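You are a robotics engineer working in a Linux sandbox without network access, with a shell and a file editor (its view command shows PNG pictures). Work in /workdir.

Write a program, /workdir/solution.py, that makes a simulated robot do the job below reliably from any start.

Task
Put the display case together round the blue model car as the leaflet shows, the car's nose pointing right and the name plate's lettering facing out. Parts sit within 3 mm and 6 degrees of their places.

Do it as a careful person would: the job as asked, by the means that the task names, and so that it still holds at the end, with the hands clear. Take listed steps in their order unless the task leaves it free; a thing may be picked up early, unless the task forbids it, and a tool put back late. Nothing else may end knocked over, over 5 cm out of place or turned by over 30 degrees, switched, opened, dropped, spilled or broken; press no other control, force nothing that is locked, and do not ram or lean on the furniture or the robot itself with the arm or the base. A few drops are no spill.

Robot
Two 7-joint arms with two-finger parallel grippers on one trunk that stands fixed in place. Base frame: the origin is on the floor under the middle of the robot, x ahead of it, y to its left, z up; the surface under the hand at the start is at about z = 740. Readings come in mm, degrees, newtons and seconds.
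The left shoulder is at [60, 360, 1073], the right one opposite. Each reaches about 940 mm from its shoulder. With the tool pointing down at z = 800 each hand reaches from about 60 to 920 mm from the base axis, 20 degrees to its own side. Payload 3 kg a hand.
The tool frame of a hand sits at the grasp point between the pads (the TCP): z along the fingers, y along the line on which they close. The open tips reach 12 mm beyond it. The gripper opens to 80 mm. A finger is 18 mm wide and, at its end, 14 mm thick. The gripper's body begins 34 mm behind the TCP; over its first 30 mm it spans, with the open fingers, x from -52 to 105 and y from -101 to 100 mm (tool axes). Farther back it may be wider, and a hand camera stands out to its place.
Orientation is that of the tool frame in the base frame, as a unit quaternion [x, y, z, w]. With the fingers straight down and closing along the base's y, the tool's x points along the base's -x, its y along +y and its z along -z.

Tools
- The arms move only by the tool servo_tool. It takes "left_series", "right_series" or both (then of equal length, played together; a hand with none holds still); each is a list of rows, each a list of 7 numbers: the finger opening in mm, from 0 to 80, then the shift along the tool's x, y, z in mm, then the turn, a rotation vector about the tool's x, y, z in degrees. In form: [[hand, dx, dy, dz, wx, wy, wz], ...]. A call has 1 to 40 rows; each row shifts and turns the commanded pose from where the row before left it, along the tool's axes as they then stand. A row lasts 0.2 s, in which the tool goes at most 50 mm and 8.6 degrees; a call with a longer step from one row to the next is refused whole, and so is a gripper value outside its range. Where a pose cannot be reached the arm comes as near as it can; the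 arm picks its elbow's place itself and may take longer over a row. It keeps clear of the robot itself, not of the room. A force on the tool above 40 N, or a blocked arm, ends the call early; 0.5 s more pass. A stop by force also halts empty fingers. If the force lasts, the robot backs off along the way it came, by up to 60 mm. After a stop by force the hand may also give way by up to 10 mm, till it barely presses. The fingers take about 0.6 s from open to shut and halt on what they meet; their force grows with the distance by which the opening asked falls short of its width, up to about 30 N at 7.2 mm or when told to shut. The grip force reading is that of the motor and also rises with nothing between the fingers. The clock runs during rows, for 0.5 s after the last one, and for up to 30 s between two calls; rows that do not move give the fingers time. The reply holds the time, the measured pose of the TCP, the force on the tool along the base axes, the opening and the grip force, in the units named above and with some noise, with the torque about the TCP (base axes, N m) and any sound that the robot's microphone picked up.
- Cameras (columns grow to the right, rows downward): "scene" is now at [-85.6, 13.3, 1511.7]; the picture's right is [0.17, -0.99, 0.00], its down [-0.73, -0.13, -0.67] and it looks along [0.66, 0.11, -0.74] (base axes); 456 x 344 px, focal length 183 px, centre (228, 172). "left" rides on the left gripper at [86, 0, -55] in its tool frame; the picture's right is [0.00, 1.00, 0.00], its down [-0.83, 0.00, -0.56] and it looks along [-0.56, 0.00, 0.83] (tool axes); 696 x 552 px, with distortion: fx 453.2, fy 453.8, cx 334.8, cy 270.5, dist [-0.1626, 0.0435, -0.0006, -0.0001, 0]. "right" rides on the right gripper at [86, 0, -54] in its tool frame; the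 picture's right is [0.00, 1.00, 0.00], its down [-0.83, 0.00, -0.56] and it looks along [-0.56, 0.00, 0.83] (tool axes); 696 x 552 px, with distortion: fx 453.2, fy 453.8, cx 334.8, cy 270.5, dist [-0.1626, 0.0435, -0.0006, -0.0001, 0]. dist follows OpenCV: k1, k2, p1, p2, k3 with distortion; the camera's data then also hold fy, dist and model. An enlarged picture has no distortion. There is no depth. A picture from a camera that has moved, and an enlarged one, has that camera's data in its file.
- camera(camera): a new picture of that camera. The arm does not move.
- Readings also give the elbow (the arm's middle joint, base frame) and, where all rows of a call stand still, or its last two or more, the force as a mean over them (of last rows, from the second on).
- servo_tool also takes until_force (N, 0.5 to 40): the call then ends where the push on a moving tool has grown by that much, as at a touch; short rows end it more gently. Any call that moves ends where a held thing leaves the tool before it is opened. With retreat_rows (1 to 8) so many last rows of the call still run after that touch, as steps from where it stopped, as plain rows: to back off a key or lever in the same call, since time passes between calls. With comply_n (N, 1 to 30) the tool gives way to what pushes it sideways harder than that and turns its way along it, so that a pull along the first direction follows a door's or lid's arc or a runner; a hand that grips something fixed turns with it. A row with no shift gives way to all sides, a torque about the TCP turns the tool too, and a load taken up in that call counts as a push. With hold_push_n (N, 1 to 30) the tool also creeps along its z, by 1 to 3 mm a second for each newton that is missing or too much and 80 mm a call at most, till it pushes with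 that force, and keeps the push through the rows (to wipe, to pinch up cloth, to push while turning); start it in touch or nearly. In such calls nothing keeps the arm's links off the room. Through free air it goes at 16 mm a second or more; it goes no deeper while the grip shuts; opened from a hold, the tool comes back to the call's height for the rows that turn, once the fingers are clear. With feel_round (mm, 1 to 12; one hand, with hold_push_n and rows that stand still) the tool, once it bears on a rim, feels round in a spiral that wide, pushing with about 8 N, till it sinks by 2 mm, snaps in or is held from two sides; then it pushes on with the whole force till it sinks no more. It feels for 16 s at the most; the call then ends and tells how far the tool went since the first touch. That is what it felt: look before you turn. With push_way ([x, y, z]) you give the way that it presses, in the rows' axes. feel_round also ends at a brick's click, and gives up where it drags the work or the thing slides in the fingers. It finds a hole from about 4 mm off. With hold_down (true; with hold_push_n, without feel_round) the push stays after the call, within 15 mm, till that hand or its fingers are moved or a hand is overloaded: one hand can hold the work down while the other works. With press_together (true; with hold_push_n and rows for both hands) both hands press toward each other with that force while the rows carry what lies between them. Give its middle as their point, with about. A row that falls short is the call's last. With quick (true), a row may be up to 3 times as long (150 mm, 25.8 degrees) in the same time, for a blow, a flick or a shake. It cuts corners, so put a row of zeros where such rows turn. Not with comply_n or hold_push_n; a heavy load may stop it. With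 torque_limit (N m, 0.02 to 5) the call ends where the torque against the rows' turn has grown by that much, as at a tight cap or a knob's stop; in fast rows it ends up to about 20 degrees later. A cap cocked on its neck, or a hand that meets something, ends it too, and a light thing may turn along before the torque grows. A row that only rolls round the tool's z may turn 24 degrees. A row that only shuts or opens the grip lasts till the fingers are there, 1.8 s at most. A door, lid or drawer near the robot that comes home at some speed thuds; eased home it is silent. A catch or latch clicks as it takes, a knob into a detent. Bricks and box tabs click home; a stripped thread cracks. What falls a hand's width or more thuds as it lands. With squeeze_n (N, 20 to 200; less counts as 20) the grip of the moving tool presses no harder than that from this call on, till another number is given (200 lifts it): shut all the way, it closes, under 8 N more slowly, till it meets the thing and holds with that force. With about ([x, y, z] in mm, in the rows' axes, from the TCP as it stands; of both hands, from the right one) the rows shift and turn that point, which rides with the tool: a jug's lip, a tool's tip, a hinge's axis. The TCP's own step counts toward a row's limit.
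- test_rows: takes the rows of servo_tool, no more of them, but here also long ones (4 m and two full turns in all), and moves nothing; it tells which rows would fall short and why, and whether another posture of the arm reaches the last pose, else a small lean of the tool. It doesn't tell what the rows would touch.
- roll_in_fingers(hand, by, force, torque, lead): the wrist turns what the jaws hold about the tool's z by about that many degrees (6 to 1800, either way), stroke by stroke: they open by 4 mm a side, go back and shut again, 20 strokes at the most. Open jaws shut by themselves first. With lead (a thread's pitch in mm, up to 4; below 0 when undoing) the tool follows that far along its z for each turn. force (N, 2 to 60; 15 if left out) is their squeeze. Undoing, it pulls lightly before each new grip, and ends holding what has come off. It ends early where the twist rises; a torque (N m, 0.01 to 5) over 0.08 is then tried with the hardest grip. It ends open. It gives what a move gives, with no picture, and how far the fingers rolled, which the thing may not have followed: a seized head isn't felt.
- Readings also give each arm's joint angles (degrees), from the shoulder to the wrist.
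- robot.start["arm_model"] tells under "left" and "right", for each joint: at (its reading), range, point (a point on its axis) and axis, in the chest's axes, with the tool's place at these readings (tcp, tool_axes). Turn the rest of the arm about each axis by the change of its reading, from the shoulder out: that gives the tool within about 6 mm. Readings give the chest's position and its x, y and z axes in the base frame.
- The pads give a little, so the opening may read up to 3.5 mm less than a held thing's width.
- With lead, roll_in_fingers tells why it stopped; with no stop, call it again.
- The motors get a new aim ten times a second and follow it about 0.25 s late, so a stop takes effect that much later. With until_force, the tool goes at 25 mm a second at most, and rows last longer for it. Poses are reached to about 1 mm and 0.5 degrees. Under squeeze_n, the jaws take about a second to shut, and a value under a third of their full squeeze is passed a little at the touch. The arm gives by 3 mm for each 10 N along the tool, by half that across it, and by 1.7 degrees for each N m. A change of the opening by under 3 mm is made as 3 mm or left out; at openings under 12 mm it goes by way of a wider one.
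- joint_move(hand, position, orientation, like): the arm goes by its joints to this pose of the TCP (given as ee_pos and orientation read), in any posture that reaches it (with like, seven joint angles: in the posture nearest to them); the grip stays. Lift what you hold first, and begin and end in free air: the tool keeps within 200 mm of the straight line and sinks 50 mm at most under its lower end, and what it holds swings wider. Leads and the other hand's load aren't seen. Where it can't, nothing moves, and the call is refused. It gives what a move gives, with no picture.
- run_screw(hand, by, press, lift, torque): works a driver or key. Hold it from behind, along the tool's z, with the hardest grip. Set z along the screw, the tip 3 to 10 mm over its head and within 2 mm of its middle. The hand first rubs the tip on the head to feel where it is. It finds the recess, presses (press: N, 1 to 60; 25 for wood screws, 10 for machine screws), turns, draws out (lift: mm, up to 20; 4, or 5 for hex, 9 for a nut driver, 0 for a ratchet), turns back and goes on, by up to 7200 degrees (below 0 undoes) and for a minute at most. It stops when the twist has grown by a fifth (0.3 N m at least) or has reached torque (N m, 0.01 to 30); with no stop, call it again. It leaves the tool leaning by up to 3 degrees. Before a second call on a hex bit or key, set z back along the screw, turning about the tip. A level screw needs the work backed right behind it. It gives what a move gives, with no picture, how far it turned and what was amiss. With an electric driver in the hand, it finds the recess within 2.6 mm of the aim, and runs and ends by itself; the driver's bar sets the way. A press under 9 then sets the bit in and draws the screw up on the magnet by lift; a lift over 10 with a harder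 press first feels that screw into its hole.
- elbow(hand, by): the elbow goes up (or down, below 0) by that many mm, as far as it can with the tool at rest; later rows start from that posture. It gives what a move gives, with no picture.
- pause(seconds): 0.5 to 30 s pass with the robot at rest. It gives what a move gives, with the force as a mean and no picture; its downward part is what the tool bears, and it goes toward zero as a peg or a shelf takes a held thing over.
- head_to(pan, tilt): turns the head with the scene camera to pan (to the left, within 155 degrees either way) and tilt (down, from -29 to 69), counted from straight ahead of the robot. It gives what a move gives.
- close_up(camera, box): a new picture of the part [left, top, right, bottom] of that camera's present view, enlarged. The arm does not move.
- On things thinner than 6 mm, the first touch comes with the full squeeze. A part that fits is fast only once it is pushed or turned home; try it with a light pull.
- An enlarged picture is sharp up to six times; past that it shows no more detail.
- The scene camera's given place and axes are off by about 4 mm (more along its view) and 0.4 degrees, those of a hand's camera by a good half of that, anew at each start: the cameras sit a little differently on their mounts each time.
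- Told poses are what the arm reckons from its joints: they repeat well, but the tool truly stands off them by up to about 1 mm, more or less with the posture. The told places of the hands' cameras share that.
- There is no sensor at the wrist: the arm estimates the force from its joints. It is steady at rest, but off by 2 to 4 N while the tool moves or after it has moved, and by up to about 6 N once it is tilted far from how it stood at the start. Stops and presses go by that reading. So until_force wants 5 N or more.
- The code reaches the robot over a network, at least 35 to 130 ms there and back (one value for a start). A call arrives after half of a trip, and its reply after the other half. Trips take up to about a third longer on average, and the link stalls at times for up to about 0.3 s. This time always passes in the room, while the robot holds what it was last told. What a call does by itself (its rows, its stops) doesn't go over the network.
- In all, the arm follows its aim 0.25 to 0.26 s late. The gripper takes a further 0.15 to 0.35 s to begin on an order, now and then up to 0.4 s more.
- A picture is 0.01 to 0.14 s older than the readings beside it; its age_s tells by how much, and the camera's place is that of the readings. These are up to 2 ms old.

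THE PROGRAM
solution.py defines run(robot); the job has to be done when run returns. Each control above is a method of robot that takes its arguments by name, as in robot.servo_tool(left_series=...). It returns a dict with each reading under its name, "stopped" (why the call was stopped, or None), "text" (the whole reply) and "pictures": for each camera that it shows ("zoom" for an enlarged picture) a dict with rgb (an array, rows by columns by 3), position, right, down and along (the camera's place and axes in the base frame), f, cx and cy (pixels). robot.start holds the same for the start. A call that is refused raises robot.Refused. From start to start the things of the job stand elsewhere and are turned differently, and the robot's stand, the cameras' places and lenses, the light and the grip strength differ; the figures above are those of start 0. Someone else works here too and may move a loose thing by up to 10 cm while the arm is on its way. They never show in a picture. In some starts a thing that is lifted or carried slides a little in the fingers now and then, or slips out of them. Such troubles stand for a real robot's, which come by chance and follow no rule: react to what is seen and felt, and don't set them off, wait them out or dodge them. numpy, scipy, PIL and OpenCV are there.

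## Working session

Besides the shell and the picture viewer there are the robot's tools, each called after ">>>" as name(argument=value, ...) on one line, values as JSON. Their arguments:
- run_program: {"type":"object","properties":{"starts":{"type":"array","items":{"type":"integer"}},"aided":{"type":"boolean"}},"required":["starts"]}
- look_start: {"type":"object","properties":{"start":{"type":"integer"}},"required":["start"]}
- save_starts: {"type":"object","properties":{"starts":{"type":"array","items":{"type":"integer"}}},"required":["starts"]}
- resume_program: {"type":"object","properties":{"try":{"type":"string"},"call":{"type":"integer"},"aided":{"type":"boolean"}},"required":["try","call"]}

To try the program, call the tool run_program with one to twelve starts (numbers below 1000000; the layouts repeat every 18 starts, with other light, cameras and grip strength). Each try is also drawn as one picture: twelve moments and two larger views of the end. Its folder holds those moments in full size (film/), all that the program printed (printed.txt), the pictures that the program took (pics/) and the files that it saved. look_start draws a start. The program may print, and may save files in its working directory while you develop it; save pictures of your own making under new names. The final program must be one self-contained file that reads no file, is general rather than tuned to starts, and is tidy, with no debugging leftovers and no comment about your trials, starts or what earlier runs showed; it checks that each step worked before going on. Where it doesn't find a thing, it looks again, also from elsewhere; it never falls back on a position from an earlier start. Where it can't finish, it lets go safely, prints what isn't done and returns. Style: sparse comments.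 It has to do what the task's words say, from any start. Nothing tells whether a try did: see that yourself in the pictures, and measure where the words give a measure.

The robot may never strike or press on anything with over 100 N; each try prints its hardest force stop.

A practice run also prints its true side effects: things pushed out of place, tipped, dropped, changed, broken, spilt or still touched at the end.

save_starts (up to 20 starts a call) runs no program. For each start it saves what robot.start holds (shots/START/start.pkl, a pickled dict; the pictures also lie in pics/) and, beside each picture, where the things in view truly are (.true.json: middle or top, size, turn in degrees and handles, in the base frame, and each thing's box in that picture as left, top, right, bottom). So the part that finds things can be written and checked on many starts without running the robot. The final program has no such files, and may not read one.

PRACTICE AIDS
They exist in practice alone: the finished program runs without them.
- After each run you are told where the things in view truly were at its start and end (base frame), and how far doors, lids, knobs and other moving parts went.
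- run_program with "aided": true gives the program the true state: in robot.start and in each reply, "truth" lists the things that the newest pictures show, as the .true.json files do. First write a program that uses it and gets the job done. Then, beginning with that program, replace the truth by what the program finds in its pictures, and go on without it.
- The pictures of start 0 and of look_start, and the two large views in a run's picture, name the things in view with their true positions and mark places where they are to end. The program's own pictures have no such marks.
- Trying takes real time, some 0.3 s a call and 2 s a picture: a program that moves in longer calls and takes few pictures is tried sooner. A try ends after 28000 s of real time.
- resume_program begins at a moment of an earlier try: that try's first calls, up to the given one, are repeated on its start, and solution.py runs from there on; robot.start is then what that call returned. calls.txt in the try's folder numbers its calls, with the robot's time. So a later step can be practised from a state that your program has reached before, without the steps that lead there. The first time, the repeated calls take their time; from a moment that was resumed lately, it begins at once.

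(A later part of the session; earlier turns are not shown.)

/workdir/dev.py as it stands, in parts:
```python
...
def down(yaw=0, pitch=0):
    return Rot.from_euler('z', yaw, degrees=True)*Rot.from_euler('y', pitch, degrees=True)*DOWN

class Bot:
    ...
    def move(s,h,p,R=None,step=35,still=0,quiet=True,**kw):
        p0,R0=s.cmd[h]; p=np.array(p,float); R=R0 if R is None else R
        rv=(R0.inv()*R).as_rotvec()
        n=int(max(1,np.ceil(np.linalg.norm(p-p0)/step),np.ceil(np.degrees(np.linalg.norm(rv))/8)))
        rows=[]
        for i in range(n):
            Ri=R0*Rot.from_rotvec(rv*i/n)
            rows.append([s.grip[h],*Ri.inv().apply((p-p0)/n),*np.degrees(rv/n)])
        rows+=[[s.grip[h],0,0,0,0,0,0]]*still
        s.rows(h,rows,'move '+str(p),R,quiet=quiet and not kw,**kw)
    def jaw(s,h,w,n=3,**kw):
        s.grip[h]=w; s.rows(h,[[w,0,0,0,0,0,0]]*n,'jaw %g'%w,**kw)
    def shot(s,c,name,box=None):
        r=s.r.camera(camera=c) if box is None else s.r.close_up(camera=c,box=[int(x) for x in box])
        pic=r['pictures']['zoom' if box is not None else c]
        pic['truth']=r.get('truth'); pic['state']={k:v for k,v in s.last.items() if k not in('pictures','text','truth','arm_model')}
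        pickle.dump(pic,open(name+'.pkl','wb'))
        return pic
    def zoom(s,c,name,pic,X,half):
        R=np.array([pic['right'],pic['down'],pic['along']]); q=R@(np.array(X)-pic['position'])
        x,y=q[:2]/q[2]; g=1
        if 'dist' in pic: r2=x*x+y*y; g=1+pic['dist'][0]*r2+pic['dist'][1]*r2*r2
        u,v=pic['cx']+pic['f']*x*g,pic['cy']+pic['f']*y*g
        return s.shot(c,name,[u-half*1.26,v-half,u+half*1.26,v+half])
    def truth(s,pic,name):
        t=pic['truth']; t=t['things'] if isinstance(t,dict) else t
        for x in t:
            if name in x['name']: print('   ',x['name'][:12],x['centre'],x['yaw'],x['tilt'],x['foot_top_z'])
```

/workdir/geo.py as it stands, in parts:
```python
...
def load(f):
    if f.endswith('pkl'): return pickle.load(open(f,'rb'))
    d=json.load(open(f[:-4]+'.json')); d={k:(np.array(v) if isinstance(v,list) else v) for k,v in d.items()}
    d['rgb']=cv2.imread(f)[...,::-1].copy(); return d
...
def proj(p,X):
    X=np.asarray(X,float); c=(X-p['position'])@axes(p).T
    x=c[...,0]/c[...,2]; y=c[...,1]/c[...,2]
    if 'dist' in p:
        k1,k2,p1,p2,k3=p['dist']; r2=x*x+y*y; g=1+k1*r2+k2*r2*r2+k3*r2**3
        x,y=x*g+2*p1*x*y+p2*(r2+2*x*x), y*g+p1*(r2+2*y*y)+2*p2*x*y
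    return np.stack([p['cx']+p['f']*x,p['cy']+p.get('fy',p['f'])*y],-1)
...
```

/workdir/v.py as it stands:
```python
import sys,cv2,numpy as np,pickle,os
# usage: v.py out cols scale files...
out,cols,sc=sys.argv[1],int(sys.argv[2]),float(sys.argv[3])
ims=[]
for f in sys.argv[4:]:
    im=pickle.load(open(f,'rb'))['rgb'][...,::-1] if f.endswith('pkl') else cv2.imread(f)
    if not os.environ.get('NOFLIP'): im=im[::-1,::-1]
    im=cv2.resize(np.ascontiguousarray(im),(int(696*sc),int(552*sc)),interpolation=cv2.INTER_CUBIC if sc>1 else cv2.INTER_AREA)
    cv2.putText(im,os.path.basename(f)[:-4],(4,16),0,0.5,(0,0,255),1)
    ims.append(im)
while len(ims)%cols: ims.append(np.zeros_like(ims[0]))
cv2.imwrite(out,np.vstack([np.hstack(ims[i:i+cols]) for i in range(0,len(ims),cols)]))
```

View /workdir/tmp/b.png

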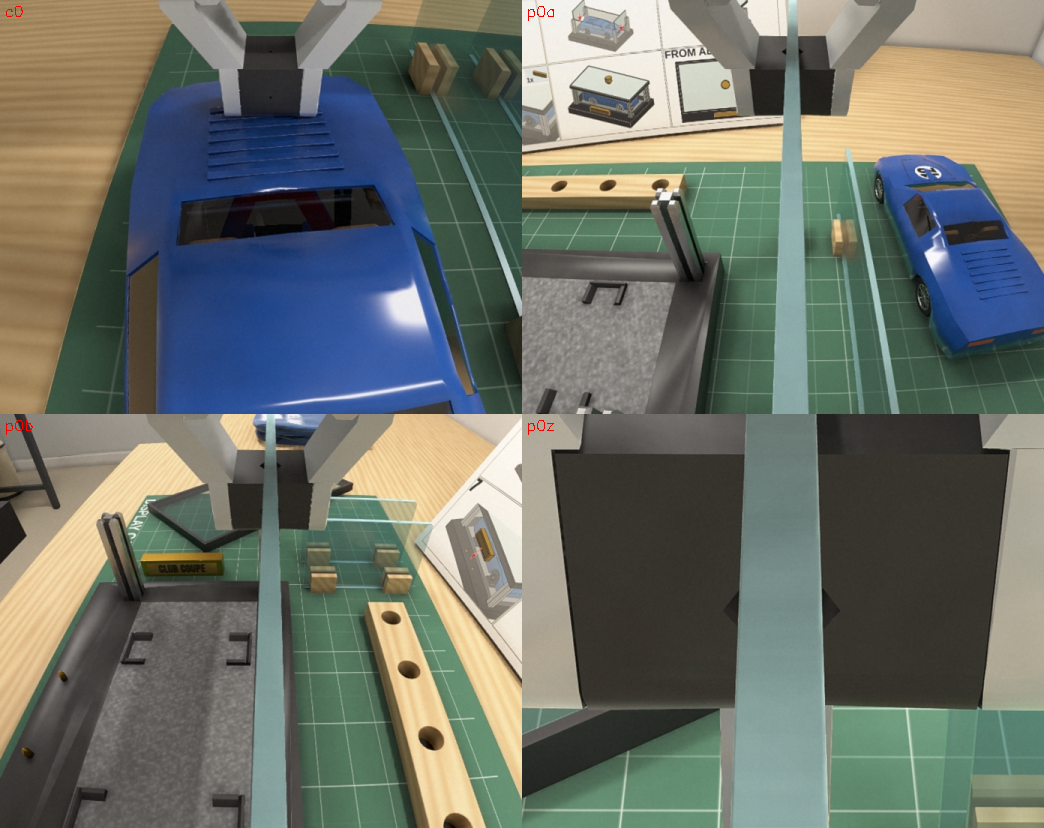

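```bash
cd /workdir
python3 - <<'E'
s=open('/workdir/dev.py').read()
s=s.replace("        rows=[]\n        for i in range(n):","        n=min(n,40-still)\n        rows=[]\n        for i in range(n):")
s+='''    def find(s,c,name):
        t=s.r.camera(camera=c)['truth']; t=t['things'] if isinstance(t,dict) else t
        return [x for x in t if name in x['name']][0]
'''
open('/workdir/dev.py','w').write(s)
E
cat > e.py <<'E'
def run(robot):
    b=Bot(robot); L,Rr='left','right'; b.grip[L]=26
    print('CAR')
    b.move(Rr,[541,-185,900],down(90)); b.move(Rr,[541,-185,850],down(180))
    for k in range(2):
        c=b.find(Rr,'car'); print(c); x,y=c['centre'][:2]
        b.move(Rr,[x,y,830],down(180+c['yaw']),step=15)
    b.move(Rr,[x,y,810],step=15); b.move(Rr,[x,y,786],step=3,until_force=8); b.jaw(Rr,0,1)
    b.shot(Rr,'c0')
    b.move(Rr,[x,y,900],step=10,quiet=False); p=b.shot(Rr,'c1'); b.truth(p,'car')
    b.move(Rr,[517,114.4,900],down(90),step=20); b.move(Rr,[517,114.4,825],step=15,quiet=False)
    p=b.shot(Rr,'c2'); b.truth(p,'car')
    b.move(Rr,[517,114.4,800],step=2,until_force=8); b.jaw(Rr,80,1)
    b.move(Rr,[517,114.4,900],step=15); p=b.shot(Rr,'c3'); b.truth(p,'car')
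    print('PANES')
    b.grip[Rr]=20
    for k,(y,x) in enumerate(((-60,571),(-100,463))):
        b.move(Rr,[540,y,900],down(0,-10)); b.move(Rr,[540,y,810],step=15); b.jaw(Rr,0,1)
        b.move(Rr,[540,y,920],step=15,quiet=False)
        b.move(Rr,[x,115,920],down(90,-10),step=20); b.move(Rr,[x,115,905],step=15,quiet=False)
        b.move(L,[x-60,300,930],down(-50,-25))
        p=b.shot(L,'p%db'%k); b.zoom(L,'p%dz'%k,p,[x,222,843],50)
        b.move(Rr,[x,115,825],step=2,until_force=8)
        p=b.shot(Rr,'p%dc'%k); b.truth(p,'long')
        b.jaw(Rr,20,1); b.move(Rr,[x,115,920],step=15)
    b.move(Rr,[450,-300,1000],down(0))
    b.grip[L]=20
    for k,(y,y2) in enumerate(((260,5),(300,225))):
        b.move(L,[652,y,900],down(0,-10)); b.move(L,[652,y,810],step=15); b.jaw(L,0,1)
        b.move(L,[652,y,920],step=15,quiet=False);  p=b.shot(L,'s%da'%k)
        b.move(L,[517,y2,920],step=20); b.move(L,[517,y2,905],step=15,quiet=False)
        p=b.shot(L,'s%db'%k); b.zoom(L,'s%dz'%k,p,[467,y2,843],50)
        b.move(L,[517,y2,825],step=2,until_force=8)
        p=b.shot(L,'s%dc'%k); b.truth(p,'short')
        b.jaw(L,20,1); b.move(L,[517,y2,920],step=15)
    b.grip[L]=40
    b.move(L,[553,445,880],down(-48))
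    for k in range(2):
        c=b.find(L,'lid'); print(c); x,y=c['centre'][:2]
        b.move(L,[x,y,810],down((c['yaw']+180)%180-90),step=15)
    p=b.shot(L,'l0'); b.zoom(L,'l0z',p,[x,y,772],50)
    b.move(L,[x,y,776],step=5,until_force=8); b.jaw(L,0,1)
    b.move(L,[x,y,900],step=10,quiet=False); p=b.shot(L,'l1'); b.truth(p,'lid')
    b.move(L,[517,115,900],down(0),step=20); b.move(L,[517,115,876],step=10);p=b.shot(L,'l2'); b.truth(p,'lid')
    b.move(L,[517,115,850],step=2,until_force=8);p=b.shot(L,'l3'); b.truth(p,'lid')
    b.jaw(L,40,1); b.move(L,[517,115,950]);p=b.shot(L,'l4')
E
cat dev.py e.py > solution.py
```

```text
(no output)
```

>>> resume_program(try="007_start0", call=38, aided=true)

```text
start 0: the program ran to its end; ended at 223 s after 91 calls; force stops 0; side effects: none; picture: runs/008_start0/film.png
truly, at the start (base frame, mm): slotted corner post middle [665.0, 205.0, 793.0], turned -90.0 degrees; slotted corner post middle [665.0, 155.0, 793.0], turned -90.0 degrees; slotted corner post middle [665.0, 105.0, 793.0], turned -90.0 degrees; slotted corner post middle [665.0, 55.0, 793.0], turned -90.0 degrees; blue model car middle [541.0, -185.0, 774.0], turned 0.0 degrees; long clear pane middle [540.0, -60.0, 784.0], turned 0.0 degrees; long clear pane middle [540.0, -100.0, 784.0], turned 0.0 degrees; short clear pane middle [652.0, 300.0, 784.0], turned 0.0 degrees; short clear pane middle [652.0, 260.0, 784.0], turned 0.0 degrees; clear case lid middle [553.0, 445.0, 766.0], turned -138.0 degrees; name plate middle [490.0, 283.0, 759.0], turned 0.0 degrees; case plinth middle [507.0, 115.0, 765.0], turned -90.0 degrees; display case project board middle [560.0, 105.0, 754.0], turned -90.0 degrees
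truly, at the end (base frame, mm): slotted corner post middle [571.0, 225.0, 797.0], turned -90.0 degrees; slotted corner post middle [571.0, 5.0, 797.0], turned -90.0 degrees; slotted corner post middle [463.0, 225.0, 797.0], turned -90.0 degrees; slotted corner post middle [463.0, 5.0, 797.0], turned -90.0 degrees; blue model car middle [518.0, 114.0, 796.0], turned -90.0 degrees; long clear pane middle [571.0, 115.0, 806.0], turned 90.0 degrees; long clear pane middle [463.0, 116.0, 806.0], turned 90.0 degrees; short clear pane middle [517.0, 226.0, 806.0], turned 0.0 degrees; short clear pane middle [517.0, 6.0, 806.0], turned 0.0 degrees; clear case lid middle [518.0, 115.0, 849.0], turned -90.0 degrees; name plate middle [490.0, 283.0, 759.0], turned 0.0 degrees; case plinth middle [507.0, 115.0, 765.0], turned -90.0 degrees; display case project board middle [560.0, 105.0, 754.0], turned -90.0 degrees; display case leaflet middle [864.0, 160.0, 873.0], turned -81.0 degrees
 -2.4] T [-0.05, -0.11, -0.15] w 3.0 30.2 t 162.0  
move [517.   5. 905.] l [517.3   4.6 905. ] [ 0.08 -0.02 -0.02] F [-2.0, 0.8, -1.1] T [0.05, -0.1, -0.03] w 3.0 30.3 t 166.5  
move [517.   5. 825.] l [516.1   4.7 832.3] [0. 0. 0.] F [0.0, -0.6, 0.5] T [0.05, -0.25, 0.18] w 3.0 29.4 t 175.0 stopped in row 38 (left hand): the force on the tool changed by as muc 
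    short clear  [652.0, 300.0, 784.0] 0.0 0 [750.0, 818.0]
    short clear  [516.0, 5.0, 806.0] 0.0 0 [772.0, 840.0]
jaw 20 l [514.9   4.5 832.4] [-0.08  0.24 -0.01] F [-1.0, 0.4, -0.8] T [0.11, -0.19, 0.11] w 20.0 0.0 t 176.1  
jaw 0 l [651.5 300.2 809.3] [0.05 0.04 0.02] F [-0.5, 1.4, 0.3] T [-0.11, 0.07, 0.16] w 3.0 30.0 t 183.5  
move [652. 300. 920.] l [651.8 299.8 919.5] [ 0.13  0.11 -0.06] F [-1.4, 0.5, -1.6] T [-0.18, -0.08, -0.03] w 3.0 30.6 t 185.8  
move [517. 225. 905.] l [517.2 225.2 904.4] [0.08 0.08 0.05] F [-1.6, 1.0, -1.5] T [0.03, -0.14, 0.11] w 3.0 29.9 t 189.1  
move [517. 225. 825.] l [517.9 225.4 831.4] [0. 0. 0.] F [-3.2, -0.8, 0.8] T [0.08, 0.07, 0.25] w 3.0 30.1 t 197.6 stopped in row 38 (left hand): the force on the tool changed by as muc 
    short clear  [518.0, 226.0, 806.0] 0.0 0 [772.0, 841.0]
    short clear  [517.0, 6.0, 806.0] 0.0 0 [772.0, 840.0]
jaw 20 l [518.8 225.6 831.4] [0. 0. 0.] F [-1.7, -1.3, -0.2] T [0.01, -0.09, 0.15] w 20.0 0.2 t 198.9  
{'name': 'clear case lid', 'centre': [553.0, 445.0, 766.0], 'size': [243.0, 131.0, 33.0], 'yaw': -138.0, 'tilt': 0, 'foot_top_z': [750.0, 783.0]}
{'name': 'clear case lid', 'centre': [553.0, 445.0, 766.0], 'size': [243.0, 131.0, 33.0], 'yaw': -138.0, 'tilt': 0, 'foot_top_z': [750.0, 783.0]}
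move [553. 445. 776.] l [553.3 445.1 776.1] [ 0.03 -0.07 -0.  ] F [-0.8, -0.5, -0.2] T [0.03, -0.07, 0.06] w 40.0 0.0 t 207.6  
jaw 0 l [553.3 445.1 776.1] [ 0.02 -0.05 -0.  ] F [-0.3, 0.3, 1.0] T [0.06, 0.29, 0.05] w 23.2 29.7 t 208.8  
move [553. 445. 900.] l [552.9 444.8 899.4] [ 0.01 -0.04 -0.  ] F [-1.2, -1.0, -3.8] T [0.02, -0.08, 0.08] w 23.2 30.3 t 212.1  
    clear case l [553.0, 445.0, 890.0] -138.0 0 [873.0, 906.0]
    clear case l [517.0, 115.0, 867.0] -90.0 0 [849.0, 884.0]
move [517. 115. 850.] l [518.2 114.6 858.9] [0. 0. 0.] F [-1.0, 0.4, 0.8] T [0.36, -0.02, 0.06] w 23.2 30.2 t 220.7 stopped in row 13 (left hand): the force on the tool changed by as muc 
    clear case l [518.0, 115.0, 849.0] -90.0 0 [833.0, 866.0]
jaw 40 l [518.2 114.6 858.9] [0. 0. 0.] F [-0.5, 0.4, 0.7] T [0.01, 0.06, 0.08] w 40.2 0.1 t 222.0
```

```bash
cd /workdir; R=runs/008_start0; head -27 $R/printed.txt | cut -c1-150; python3 v.py tmp/b.png 3 0.7 $R/{c2,c3,p0b,p0z,s0b,s0z,l0z,l2,l4}.pkl
```

```text
CAR
{'name': 'blue model car', 'centre': [608.0, -172.0, 774.0], 'size': [187.0, 82.0, 48.0], 'yaw': -1.0, 'tilt': 0, 'foot_top_z': [750.0, 798.0]}
{'name': 'blue model car', 'centre': [608.0, -172.0, 774.0], 'size': [187.0, 82.0, 48.0], 'yaw': -1.0, 'tilt': 0, 'foot_top_z': [750.0, 798.0]}
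move [ 608. -172.  786.] r [ 607.3 -172.2  785.9] [ 0.08 -0.08 -0.05] F [-2.5, -1.4, 1.1] T [0.18, -0.35, -0.02] w 79.9 0.0 t 81.1  
jaw 0 r [ 608.4 -172.   786.1] [-0.26  0.19 -0.04] F [-1.9, -0.4, 0.6] T [0.1, -0.26, 0.02] w 77.0 29.6 t 82.6  
move [ 608. -172.  900.] r [ 608.2 -172.2  900.2] [-0.18  0.13 -0.02] F [-2.1, -0.8, -1.5] T [0.04, -0.27, -0.08] w 77.0 30.0 t 85.8  
    blue model c [608.0, -173.0, 888.0] -1.0 0 [864.0, 912.0]
move [517.  114.4 825. ] r [516.8 114.3 824.5] [-0.05  0.02 -0.02] F [-3.6, -0.2, -1.8] T [-0.08, -0.44, 0.0] w 77.0 30.2 t 91.3  
    blue model c [517.0, 114.0, 812.0] -90.0 0 [788.0, 837.0]
move [517.  114.4 800. ] r [517.2 114.5 808.1] [0. 0. 0.] F [-2.9, -2.0, -1.3] T [0.24, -0.35, 0.11] w 77.0 29.8 t 94.4 stopped in row 12 (right hand)
jaw 80 r [517.2 114.5 808.1] [ 0.   -0.    0.11] F [-2.7, -2.0, -1.3] T [0.22, -0.35, 0.09] w 79.9 0.1 t 95.7  
    blue model c [517.0, 114.0, 796.0] -90.0 0 [772.0, 820.0]
PANES
jaw 0 r [540.5 -59.4 810.5] [ 0.01 -0.1   0.14] F [-1.8, 0.4, 0.2] T [0.05, -0.29, 0.22] w 3.0 30.8 t 104.1  
move [540. -60. 920.] r [540.4 -60.3 919.6] [-0.07  0.01  0.09] F [-2.3, -0.7, -1.9] T [-0.01, -0.19, -0.1] w 3.0 30.3 t 106.3  
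move [571. 115. 905.] r [571.5 115.2 905. ] [ 0.03  0.   -0.06] F [-2.0, 0.3, -0.6] T [-0.07, -0.11, 0.17] w 3.0 30.2 t 110.1  
move [571. 115. 825.] r [571.4 116.9 832.5] [0. 0. 0.] F [-3.0, -2.3, 0.3] T [0.21, -0.49, 0.17] w 3.0 30.4 t 120.8 stopped in row 39 (right hand): th
    long clear p [571.0, 116.0, 806.0] 90.0 0 [772.0, 840.0]
    long clear p [540.0, -100.0, 784.0] 0.0 0 [750.0, 818.0]
jaw 20 r [571.4 116.9 832.5] [0. 0. 0.] F [-2.8, -1.9, 0.2] T [0.19, -0.53, 0.13] w 20.0 0.0 t 122.1  
jaw 0 r [540.8 -99.2 809.8] [-0.03 -0.03 -0.17] F [-2.0, 0.8, 1.7] T [-0.1, -0.24, 0.11] w 3.0 30.3 t 130.0  
move [ 540. -100.  920.] r [539.8 -99.5 920.6] [-0.03 -0.1  -0.04] F [-2.1, -0.2, -0.9] T [0.05, -0.35, -0.03] w 3.0 29.6 t 132.2  
move [463. 115. 905.] r [463.3 115.4 904.6] [ 0.01 -0.07  0.14] F [-2.0, -1.5, -0.5] T [0.1, -0.33, 0.02] w 3.0 30.6 t 136.0  
move [463. 115. 825.] r [463.4 116.7 831.8] [0. 0. 0.] F [-3.5, -1.5, -1.0] T [0.31, -0.46, 0.12] w 3.0 30.1 t 146.2 stopped in row 40 (right hand): t
    long clear p [571.0, 116.0, 806.0] 90.0 0 [772.0, 840.0]
    long clear p [463.0, 116.0, 806.0] 90.0 0 [772.0, 840.0]
jaw 20 r [463.4 116.7 831.8] [0. 0. 0.] F [-3.1, -1.1, -1.5] T [0.23, -0.51, 0.08] w 20.0 0.0 t 147.5  
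```

View /workdir/tmp/b.png

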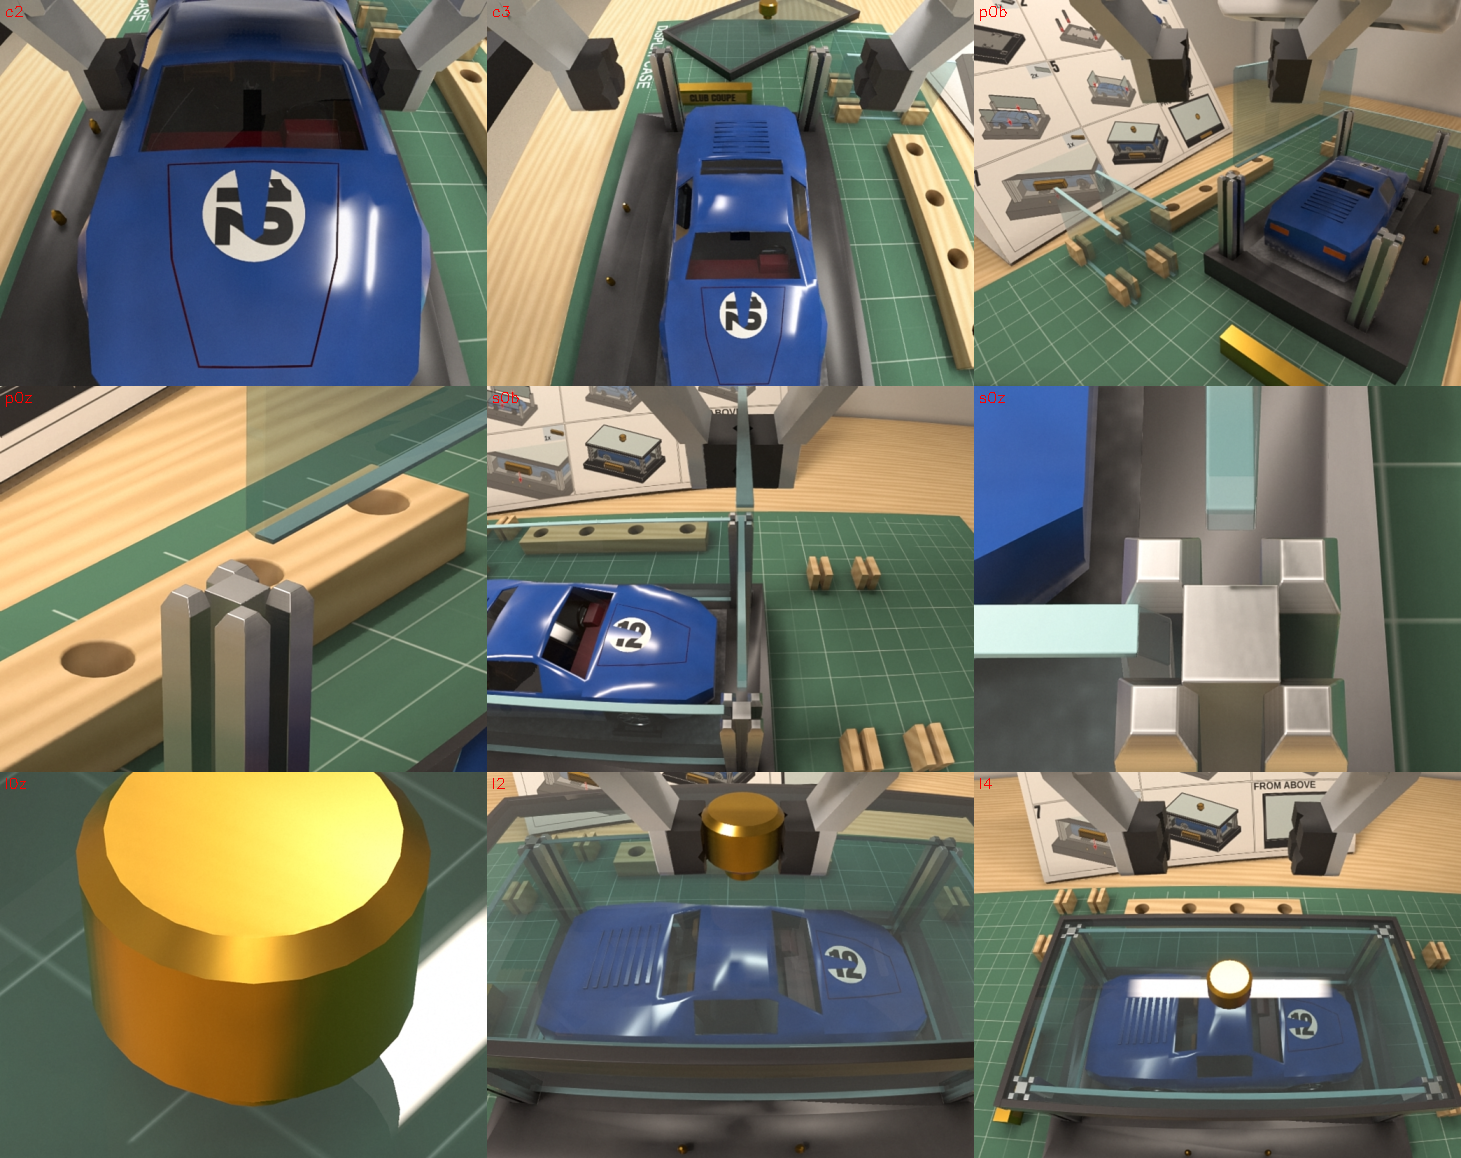

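```bash
cd /workdir
tail -3 runs/008_start0/calls.txt
cat > e.py <<'E'
def run(robot):
    b=Bot(robot); L,Rr='left','right'; b.grip[L]=80
    r=robot.test_rows(left_series=[[80,-500,0,0,0,0,0],[80,500,0,0,0,0,0],[80,0,0,0,0,0,170],[80,0,0,0,0,0,170]]); print(r)
    r=robot.test_rows(left_series=[[80,50,0,0,0,0,0]]); print(r)
    b.move(L,[490,330,950],down(0)); b.move(L,[490,330,900],down(-90))
    b.move(L,[490,330,900],down(-90,20))
    print(b.last['left_joint angles'])
    c=b.find(L,'plate'); print(c); x,y=c['centre'][:2]
    b.move(L,[x,y,900],down(-90,0))
    b.move(L,[x,y,764],down(-90,0),step=4,until_force=6)
E
cat dev.py e.py > solution.py
```

```text
127 222.0 s servo_tool
128 223.2 s servo_tool
129 223.3 s camera
```

>>> resume_program(try="008_start0", call=128, aided=true)

```text
start 0: the program ran to its end; ended at 237 s after 8 calls; force stops 0; side effects: case lid is still touched; picture: runs/009_start0/film.png
truly, at the start (base frame, mm): slotted corner post middle [665.0, 205.0, 793.0], turned -90.0 degrees; slotted corner post middle [665.0, 155.0, 793.0], turned -90.0 degrees; slotted corner post middle [665.0, 105.0, 793.0], turned -90.0 degrees; slotted corner post middle [665.0, 55.0, 793.0], turned -90.0 degrees; blue model car middle [541.0, -185.0, 774.0], turned 0.0 degrees; long clear pane middle [540.0, -60.0, 784.0], turned 0.0 degrees; long clear pane middle [540.0, -100.0, 784.0], turned 0.0 degrees; short clear pane middle [652.0, 300.0, 784.0], turned 0.0 degrees; short clear pane middle [652.0, 260.0, 784.0], turned 0.0 degrees; clear case lid middle [553.0, 445.0, 766.0], turned -138.0 degrees; name plate middle [490.0, 283.0, 759.0], turned 0.0 degrees; case plinth middle [507.0, 115.0, 765.0], turned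 -90.0 degrees; display case project board middle [560.0, 105.0, 754.0], turned -90.0 degrees
truly, at the end (base frame, mm): slotted corner post middle [571.0, 225.0, 797.0], turned -90.0 degrees; slotted corner post middle [571.0, 5.0, 797.0], turned -90.0 degrees; slotted corner post middle [463.0, 225.0, 797.0], turned -90.0 degrees; blue model car middle [518.0, 114.0, 796.0], turned -90.0 degrees; long clear pane middle [571.0, 115.0, 806.0], turned 90.0 degrees; long clear pane middle [463.0, 116.0, 806.0], turned 90.0 degrees; short clear pane middle [517.0, 226.0, 806.0], turned 0.0 degrees; short clear pane middle [517.0, 6.0, 806.0], turned 0.0 degrees; clear case lid middle [518.0, 115.0, 849.0], turned -90.0 degrees; name plate middle [490.0, 283.0, 759.0], turned 0.0 degrees; case plinth middle [507.0, 115.0, 765.0], turned -90.0 degrees; display case project board middle [560.0, 105.0, 754.0], turned -90.0 degrees; display case leaflet middle [864.0, 160.0, 873.0], turned -81.0 degrees
very row is in reach', 'every row is in reach': '', 'truth': [{'name': 'slotted corner post', 'centre': [571.0, 225.0, 797.0], 'size': [14.0, 14.0, 87.0], 'yaw': -90.0, 'tilt': 0, 'foot_top_z': [754.0, 841.0]}, {'name': 'slotted corner post', 'centre': [571.0, 5.0, 797.0], 'size': [14.0, 14.0, 87.0], 'yaw': -90.0, 'tilt': 0, 'foot_top_z': [754.0, 841.0]}, {'name': 'slotted corner post', 'centre': [463.0, 225.0, 797.0], 'size': [14.0, 14.0, 87.0], 'yaw': -90.0, 'tilt': 0, 'foot_top_z': [754.0, 841.0]}, {'name': 'slotted corner post', 'centre': [463.0, 5.0, 797.0], 'size': [14.0, 14.0, 87.0], 'yaw': -90.0, 'tilt': 0, 'foot_top_z': [754.0, 841.0]}, {'name': 'blue model car', 'centre': [518.0, 114.0, 796.0], 'size': [187.0, 82.0, 48.0], 'yaw': -90.0, 'tilt': 0, 'foot_top_z':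 [772.0, 820.0]}, {'name': 'long clear pane', 'centre': [571.0, 115.0, 806.0], 'size': [213.0, 3.0, 68.0], 'yaw': 90.0, 'tilt': 0, 'foot_top_z': [772.0, 840.0]}, {'name': 'long clear pane', 'centre': [463.0, 116.0, 806.0], 'size': [213.0, 3.0, 68.0], 'yaw': 90.0, 'tilt': 0, 'foot_top_z': [772.0, 840.0]}, {'name': 'short clear pane', 'centre': [517.0, 226.0, 806.0], 'size': [101.0, 3.0, 68.0], 'yaw': 0.0, 'tilt': 0, 'foot_top_z': [772.0, 840.0]}, {'name': 'short clear pane', 'centre': [517.0, 6.0, 806.0], 'size': [101.0, 3.0, 68.0], 'yaw': 0.0, 'tilt': 0, 'foot_top_z': [772.0, 840.0]}, {'name': 'clear case lid', 'centre': [518.0, 115.0, 849.0], 'size': [243.0, 131.0, 33.0], 'yaw': -90.0, 'tilt': 0, 'foot_top_z': [833.0, 866.0]}, {'name': 'name plate', 'centre': [490.0, 283.0, 759.0], 'size': [76.0, 12.0, 18.0], 'yaw': 0.0, 'tilt': 0, 'foot_top_z': [750.0, 768.0]}, {'name': 'case plinth', 'centre': [507.0, 115.0, 765.0], 'size': [252.0, 160.0, 30.0], 'yaw': -90.0, 'tilt': 0, 'foot_top_z': [750.0, 780.0]}, {'name': 'display case project board', 'centre': [560.0, 105.0, 754.0], 'size': [720.0, 320.0, 28.0], 'yaw': -90.0, 'tilt': 0, 'foot_top_z': [740.0, 768.0]}, {'name': 'display case leaflet', 'centre': [864.0, 160.0, 873.0], 'size': [420.0, 193.0, 265.0], 'yaw': -81.0, 'tilt': 0, 'foot_top_z': [740.0, 1005.0]}], 'pictures': {}}
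[31.2, 0.0, -22.6, 147.0, -31.4, 40.4, -55.7]
{'name': 'name plate', 'centre': [490.0, 283.0, 759.0], 'size': [76.0, 12.0, 18.0], 'yaw': 0.0, 'tilt': 0, 'foot_top_z': [750.0, 768.0]}
move [490. 283. 764.] l [490.8 282.9 799. ] [0. 0. 0.] F [-1.1, 1.5, 0.9] T [-0.14, -0.05, 0.11] w 79.9 0.0 t 237.2 stopped in row 28 (left hand): the force on the tool changed by as muc
```

```bash
cd /workdir; cut -c1-420 runs/009_start0/printed.txt | head -2; python3 - <<'E'
from geo import *
R='runs/004_start0/'
out=[]
for n,y in (('hand1',250.1),('hand2',250.4)):
    p=load(R+n+'.pkl'); res=2.4
    xs=500.5+140-np.arange(int(280*res))/res; zs=949.8+190-np.arange(int(215*res))/res
    Z,X=np.meshgrid(zs,xs[::-1],indexing='ij'); uv=proj(p,np.stack([X,np.full_like(X,y),Z],-1)).astype(np.float32)
    im=cv2.remap(p['rgb'],uv[...,0],uv[...,1],cv2.INTER_CUBIC)[...,::-1].copy()
    for a in range(-140,141,20):
        cv2.putText(im,str(a),(int((a+140)*res)-10,10),0,.35,(0,0,255),1)
        for c in range(-20,190,20):
            cv2.circle(im,(int((a+140)*res),int((190-c)*res)),1,(0,0,255),-1)
            cv2.putText(im,str(c),(0,int((190-c)*res)),0,.35,(0,0,255),1)
    out.append(im)
cv2.imwrite('tmp/a.png',np.hstack(out))
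E
```

```text
{'stopped': None, 'text': 'left hand would fall short: row 1, 2, 4 (row 1: the arm is stretched; short by 192.0 mm and 0.0 degrees; another posture of the arm reaches the last pose)', 'left hand would fall short': 'row 1, 2, 4 (row 1: the arm is stretched; short by 192.0 mm and 0.0 degrees; another posture of the arm reaches the last pose)', 'truth': [{'name': 'slotted corner post', 'centre': [571.0, 225.0, 797.0], '
{'stopped': None, 'text': 'every row is in reach', 'every row is in reach': '', 'truth': [{'name': 'slotted corner post', 'centre': [571.0, 225.0, 797.0], 'size': [14.0, 14.0, 87.0], 'yaw': -90.0, 'tilt': 0, 'foot_top_z': [754.0, 841.0]}, {'name': 'slotted corner post', 'centre': [571.0, 5.0, 797.0], 'size': [14.0, 14.0, 87.0], 'yaw': -90.0, 'tilt': 0, 'foot_top_z': [754.0, 841.0]}, {'name': 'slotted corner post', 'c
```

View /workdir/tmp/a.png

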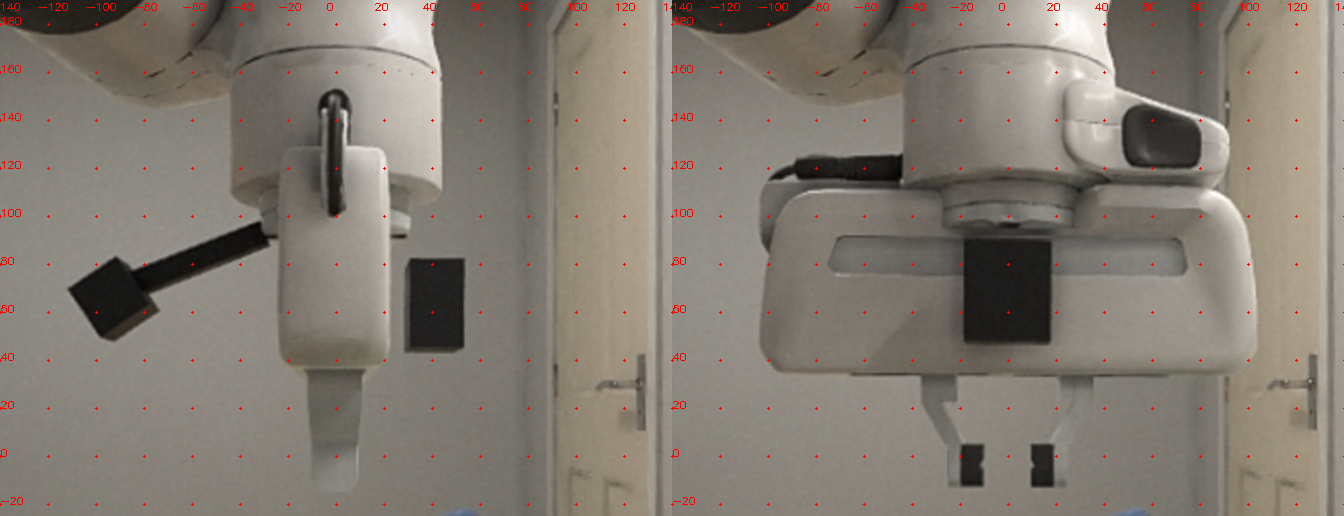

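```bash
cd /workdir
mkdir -p src; cat > src/a_core.py <<'E'
"""Assembles the display case: posts, car, long panes, short panes, lid, name plate."""
import itertools

import cv2
import numpy as np
from scipy.spatial.transform import Rotation

# Poses are 4 x 4 matrices in mm. The kit frame lies in the middle of the plinth's top face,
# x away from the name plate's side and z up.


def pose(x=0.0, y=0.0, z=0.0, yaw=0.0, pitch=0.0, roll=0.0):
    m = np.eye(4)
    m[:3, :3] = Rotation.from_euler("ZYX", [yaw, pitch, roll], degrees=True).as_matrix()
    m[:3, 3] = x, y, z
    return m


def twist(v):
    """Pose from a shift and a rotation vector in degrees."""
    m = np.eye(4)
    m[:3, :3] = cv2.Rodrigues(np.radians(np.asarray(v[3:6], float)))[0]
    m[:3, 3] = v[:3]
    return m


def untwist(m):
    return np.r_[m[:3, 3], Rotation.from_matrix(m[:3, :3]).as_rotvec(degrees=True)]


def inv(m):
    out = np.eye(4)
    out[:3, :3] = m[:3, :3].T
    out[:3, 3] = -m[:3, :3].T @ m[:3, 3]
    return out


def apply(m, points):
    return np.asarray(points, float) @ m[:3, :3].T + m[:3, 3]


def shifted(m, v):
    out = m.copy()
    out[:3, 3] += v
    return out


def raised(m, dz):
    return shifted(m, (0, 0, dz))


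def at_height(m, z):
    return raised(m, z - m[2, 3])


def apart(a, b):
    """Distance and angle between two poses."""
    d = untwist(inv(a) @ b)
    return np.linalg.norm(d[:3]), np.linalg.norm(d[3:])


def heading(m):
    return np.degrees(np.arctan2(m[1, 0], m[0, 0]))


def unit(v):
    v = np.asarray(v, float)
    return v / np.maximum(np.linalg.norm(v, axis=-1, keepdims=True), 1e-9)


DOWN = pose(pitch=180)


def tool(x=0.0, y=0.0, z=0.0, yaw=0.0, lean=0.0):
    """Fingers down, camera behind them; a lean points the fingers away from the camera's side."""
    return pose(x, y, z, yaw, -lean) @ DOWN


class Trouble(Exception):
    """A step did not go as planned and has to be looked at again."""


# ---------------------------------------------------------------- arms


class Arm:
    def __init__(self, robot, name):
        self.robot, self.name = robot, name
        self.side = 1 if name == "left" else -1
        self.shoulder = np.array(robot.start["chest position"]) + (60, 360 * self.side, 0)
        self.read(robot.start)
        self.aim = self.pose
        self.grip = min(self.width, 80.0)
        self.mount = np.eye(4)

    def read(self, reply):
        self.pose = np.eye(4)
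        self.pose[:3, :3] = Rotation.from_quat(reply[self.name + "_orientation"]).as_matrix()
        self.pose[:3, 3] = reply[self.name + "_ee_pos"]
        self.width = reply[self.name + "_width"]
        self.force = np.array(reply[self.name + "_ft_force"])

    def split(self, m):
        """A tool pose as position, tilt vector and the yaw that the last joint can reach."""
        axis = np.cross((0, 0, -1), m[:3, 2])
        tilt = unit(axis) * np.degrees(np.arccos(np.clip(-m[2, 2], -1, 1)))
        yaw = heading(twist(np.r_[0, 0, 0, -tilt]) @ m @ DOWN)
        middle = self.azimuth(m) - 45 * self.side
        return np.r_[m[:3, 3], tilt, middle + (yaw - middle + 180) % 360 - 180]

    @staticmethod
    def join(v):
        return twist(v[:6]) @ tool(yaw=v[6])

    def azimuth(self, m):
        d = m[:3, 3] - 207 * m[:3, 2] - self.shoulder
        return np.degrees(np.arctan2(d[1], d[0]))

    def strain(self, m):
        """Above 1 the arm is too stretched, too folded or too wound up to work well."""
        d = m[:3, 3] - 207 * m[:3, 2] - self.shoulder
        along = d @ m[:3, 2]
        reach = np.hypot(np.linalg.norm(d - along * m[:3, 2]) - 88, along)
        wind = abs(self.side * (self.split(m)[6] - self.azimuth(m)) + 45)
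        return max(reach / 700, 230 / max(reach, 1), wind / 160)

    def rows(self, targets, step, turn):
        """Rows through the targets that start and end gently; step may be one number a target."""
        rows, now = [], self.aim
        for target, size in zip(targets, np.broadcast_to(step, len(targets))):
            a, b = self.split(now), self.split(target)
            if apart(now, target)[1] < 20:
                b[6] = a[6] + (b[6] - a[6] + 180) % 360 - 180
            angle = np.linalg.norm(b[3:6] - a[3:6]) + abs(b[6] - a[6])
            n = int(max(1, np.ceil(np.linalg.norm(b[:3] - a[:3]) / size), np.ceil(angle / turn)))
            ease = np.ones(n) if size < 8 or size > 50 or n < 2 else np.r_[0.25, 0.75, np.ones(n - 2), 0.75, 0.25]
            for s in np.cumsum(ease) / ease.sum():
                new = self.join(a + (b - a) * s)
                rows.append([float(self.grip)] + untwist(inv(now) @ new).tolist())
                now = new
        return rows

    def reaches(self, targets):
        try:
            reply = self.robot.test_rows(**{self.name + "_series": self.rows(targets, 400, 60)})
        except self.robot.Refused:
            return False
        return "short" not in reply["text"]

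    def play(self, rows, **options):
        """Runs rows and keeps track of the commanded pose; returns why they were stopped."""
        for first in range(0, len(rows), 40):
            part = rows[first:first + 40]
            reply = self.robot.servo_tool(**{self.name + "_series": part}, **options)
            self.read(reply)
            line = [self.aim]
            for row in part:
                line.append(line[-1] @ twist(row[1:]))
            if reply["stopped"]:
                self.aim = self.pose
                return reply["stopped"]
            self.aim = line[-1]
        return None

    def move(self, *targets, step=40, turn=7.5, **options):
        stopped = self.play(self.rows(targets, step, turn), **options)
        if not stopped:
            off = untwist(inv(self.aim) @ self.pose)
            self.aim = self.aim @ twist(off * (0.35 if np.linalg.norm(off[:3]) < 3 else 1))
        return stopped

    def jaws(self, width):
        self.grip = float(np.clip(width, 0, 80))
        return self.play([[self.grip, 0, 0, 0, 0, 0, 0]] * 2)
E
cat > e.py <<'E'
import pickle
np.set_printoptions(precision=1,suppress=True,linewidth=200)
def run(robot):
    A={h:Arm(robot,h) for h in('left','right')}; L,R=A['left'],A['right']
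    T={'t':robot.start['truth']}
    def things(name): return [x for x in T['t'] if name in x['name']]
    n=[0]
    def shot(c,tag):
        r=robot.camera(camera=c); p=r['pictures'][c]; T['t']=r['truth']; p['truth']=r['truth']
        if c in A: p['tool']=A[c].pose; p['width']=A[c].width
        p['arms']={h:(A[h].pose,A[h].width) for h in A}
        n[0]+=1; pickle.dump(p,open('%02d_%s.pkl'%(n[0],tag),'wb')); return p
    orig=robot.servo_tool
    held={}
    def servo(**kw):
        r=orig(**kw); T['t']=r['truth']
        extra=[l[:200] for l in r['text'].split('\n') if not l.startswith(('left_','right_','time','chest','head','left joints','right joints','stopped'))]
        if extra or (r['stopped'] and 'as much as was asked' not in r['stopped']): print('!!',r['time'],r['stopped'],extra)
        return r
    robot.servo_tool=servo
    def inhand(a,name,tag):
        c=[x for x in things(name)]
        if not c: print(tag,'unseen'); return
        x=min(c,key=lambda x:np.linalg.norm(np.array(x['centre'])-a.pose[:3,3]))
        print('   ',tag,np.array(x['centre'])-a.pose[:3,3],x['yaw'],x['tilt'],'w',a.width)
    c=things('plinth')[0]['centre']; K=pose(c[0],c[1],772)
    def park(a): a.move(at_height(a.aim,max(a.aim[2,3],960)),tool(450,K[1,3]+a.side*380,1040))
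    def lean_for(a,poses):
        for lean in (0,8,14,20,26):
            if max(a.strain(m@tool(lean=lean)) for m in poses)<0.97: break
        return lean
    R.move(K@tool(0,-320,290)); shot('right','overR')
    L.move(K@tool(0,290,290)); shot('left','overL')
    for a in (L,R):
        a.move(K@tool(0,0,178)); shot(a.name,'cal'+a.name[0])
        a.move(K@tool(-60,a.side*60,130,-a.side*40)); shot(a.name,'calb'+a.name[0])
        park(a)
    for a,pairs in ((L,((90,(64,110)),(40,(-44,110)))),(R,((-60,(64,-110)),(-10,(-44,-110))))):
        for y,(sx,sy) in pairs:
            src=K@pose(158,y,52); dst=K@pose(sx,sy,56); lean=lean_for(a,[src,dst]); g=tool(lean=lean)
            a.grip=30
            print('post',a.name,lean)
            a.move(raised(src@g,60)); shot(a.name,'postpre')
            a.move(src@g,step=10); a.jaws(0); inhand(a,'post','grip')
            a.move(raised(src@g,25),step=6); inhand(a,'post','lift')
            a.move(raised(src@g,110),raised(dst@g,106),raised(dst@g,28),step=25); shot(a.name,'posthover'); inhand(a,'post','hover')
            if a.width<10: a.jaws(30); a.move(raised(dst@g,106)); continue
            a.move(raised(dst@g,-8),step=3,until_force=10); print('    end',a.pose[:3,3]-dst[:3,3]); inhand(a,'post','in')
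            a.jaws(30); a.move(raised(dst@g,60)); shot(a.name,'postdone')
        park(a)
    for a,o,name,items in ((R,L,'long',((pose(33,-175,38),pose(64,0,60,90)),(pose(33,-215,38),pose(-44,0,60,90)))),(L,R,'short',((pose(145,145,38),pose(10,-110,60)),(pose(145,185,38),pose(10,110,60))))):
        for s,d in items:
            src=K@s; dst=K@d; lean=lean_for(a,[src,dst]); g=tool(lean=lean); a.grip=22
            print('pane',a.name,lean)
            a.move(raised(src@g,110)); shot(a.name,name+'pre')
            a.move(raised(src@g,30),src@g,step=(25,10)); a.jaws(0); inhand(a,name,'grip')
            a.move(raised(src@g,30),step=6); inhand(a,name,'lift')
            a.move(raised(src@g,125),raised(dst@g,103),raised(dst@g,78),step=25); shot(a.name,name+'hover'); inhand(a,name,'hover')
            if a.width<2: a.jaws(22); a.move(raised(dst@g,106)); continue
            shot('scene',name+'scene')
            a.move(raised(dst@g,-8),step=3,until_force=10); print('    end',a.pose[:3,3]-dst[:3,3]); inhand(a,name,'in')
            a.jaws(22); a.move(raised(dst@g,100)); shot(a.name,name+'done')
        park(a)
E
cat src/a_core.py e.py > solution.py
```

```text
(no output)
```

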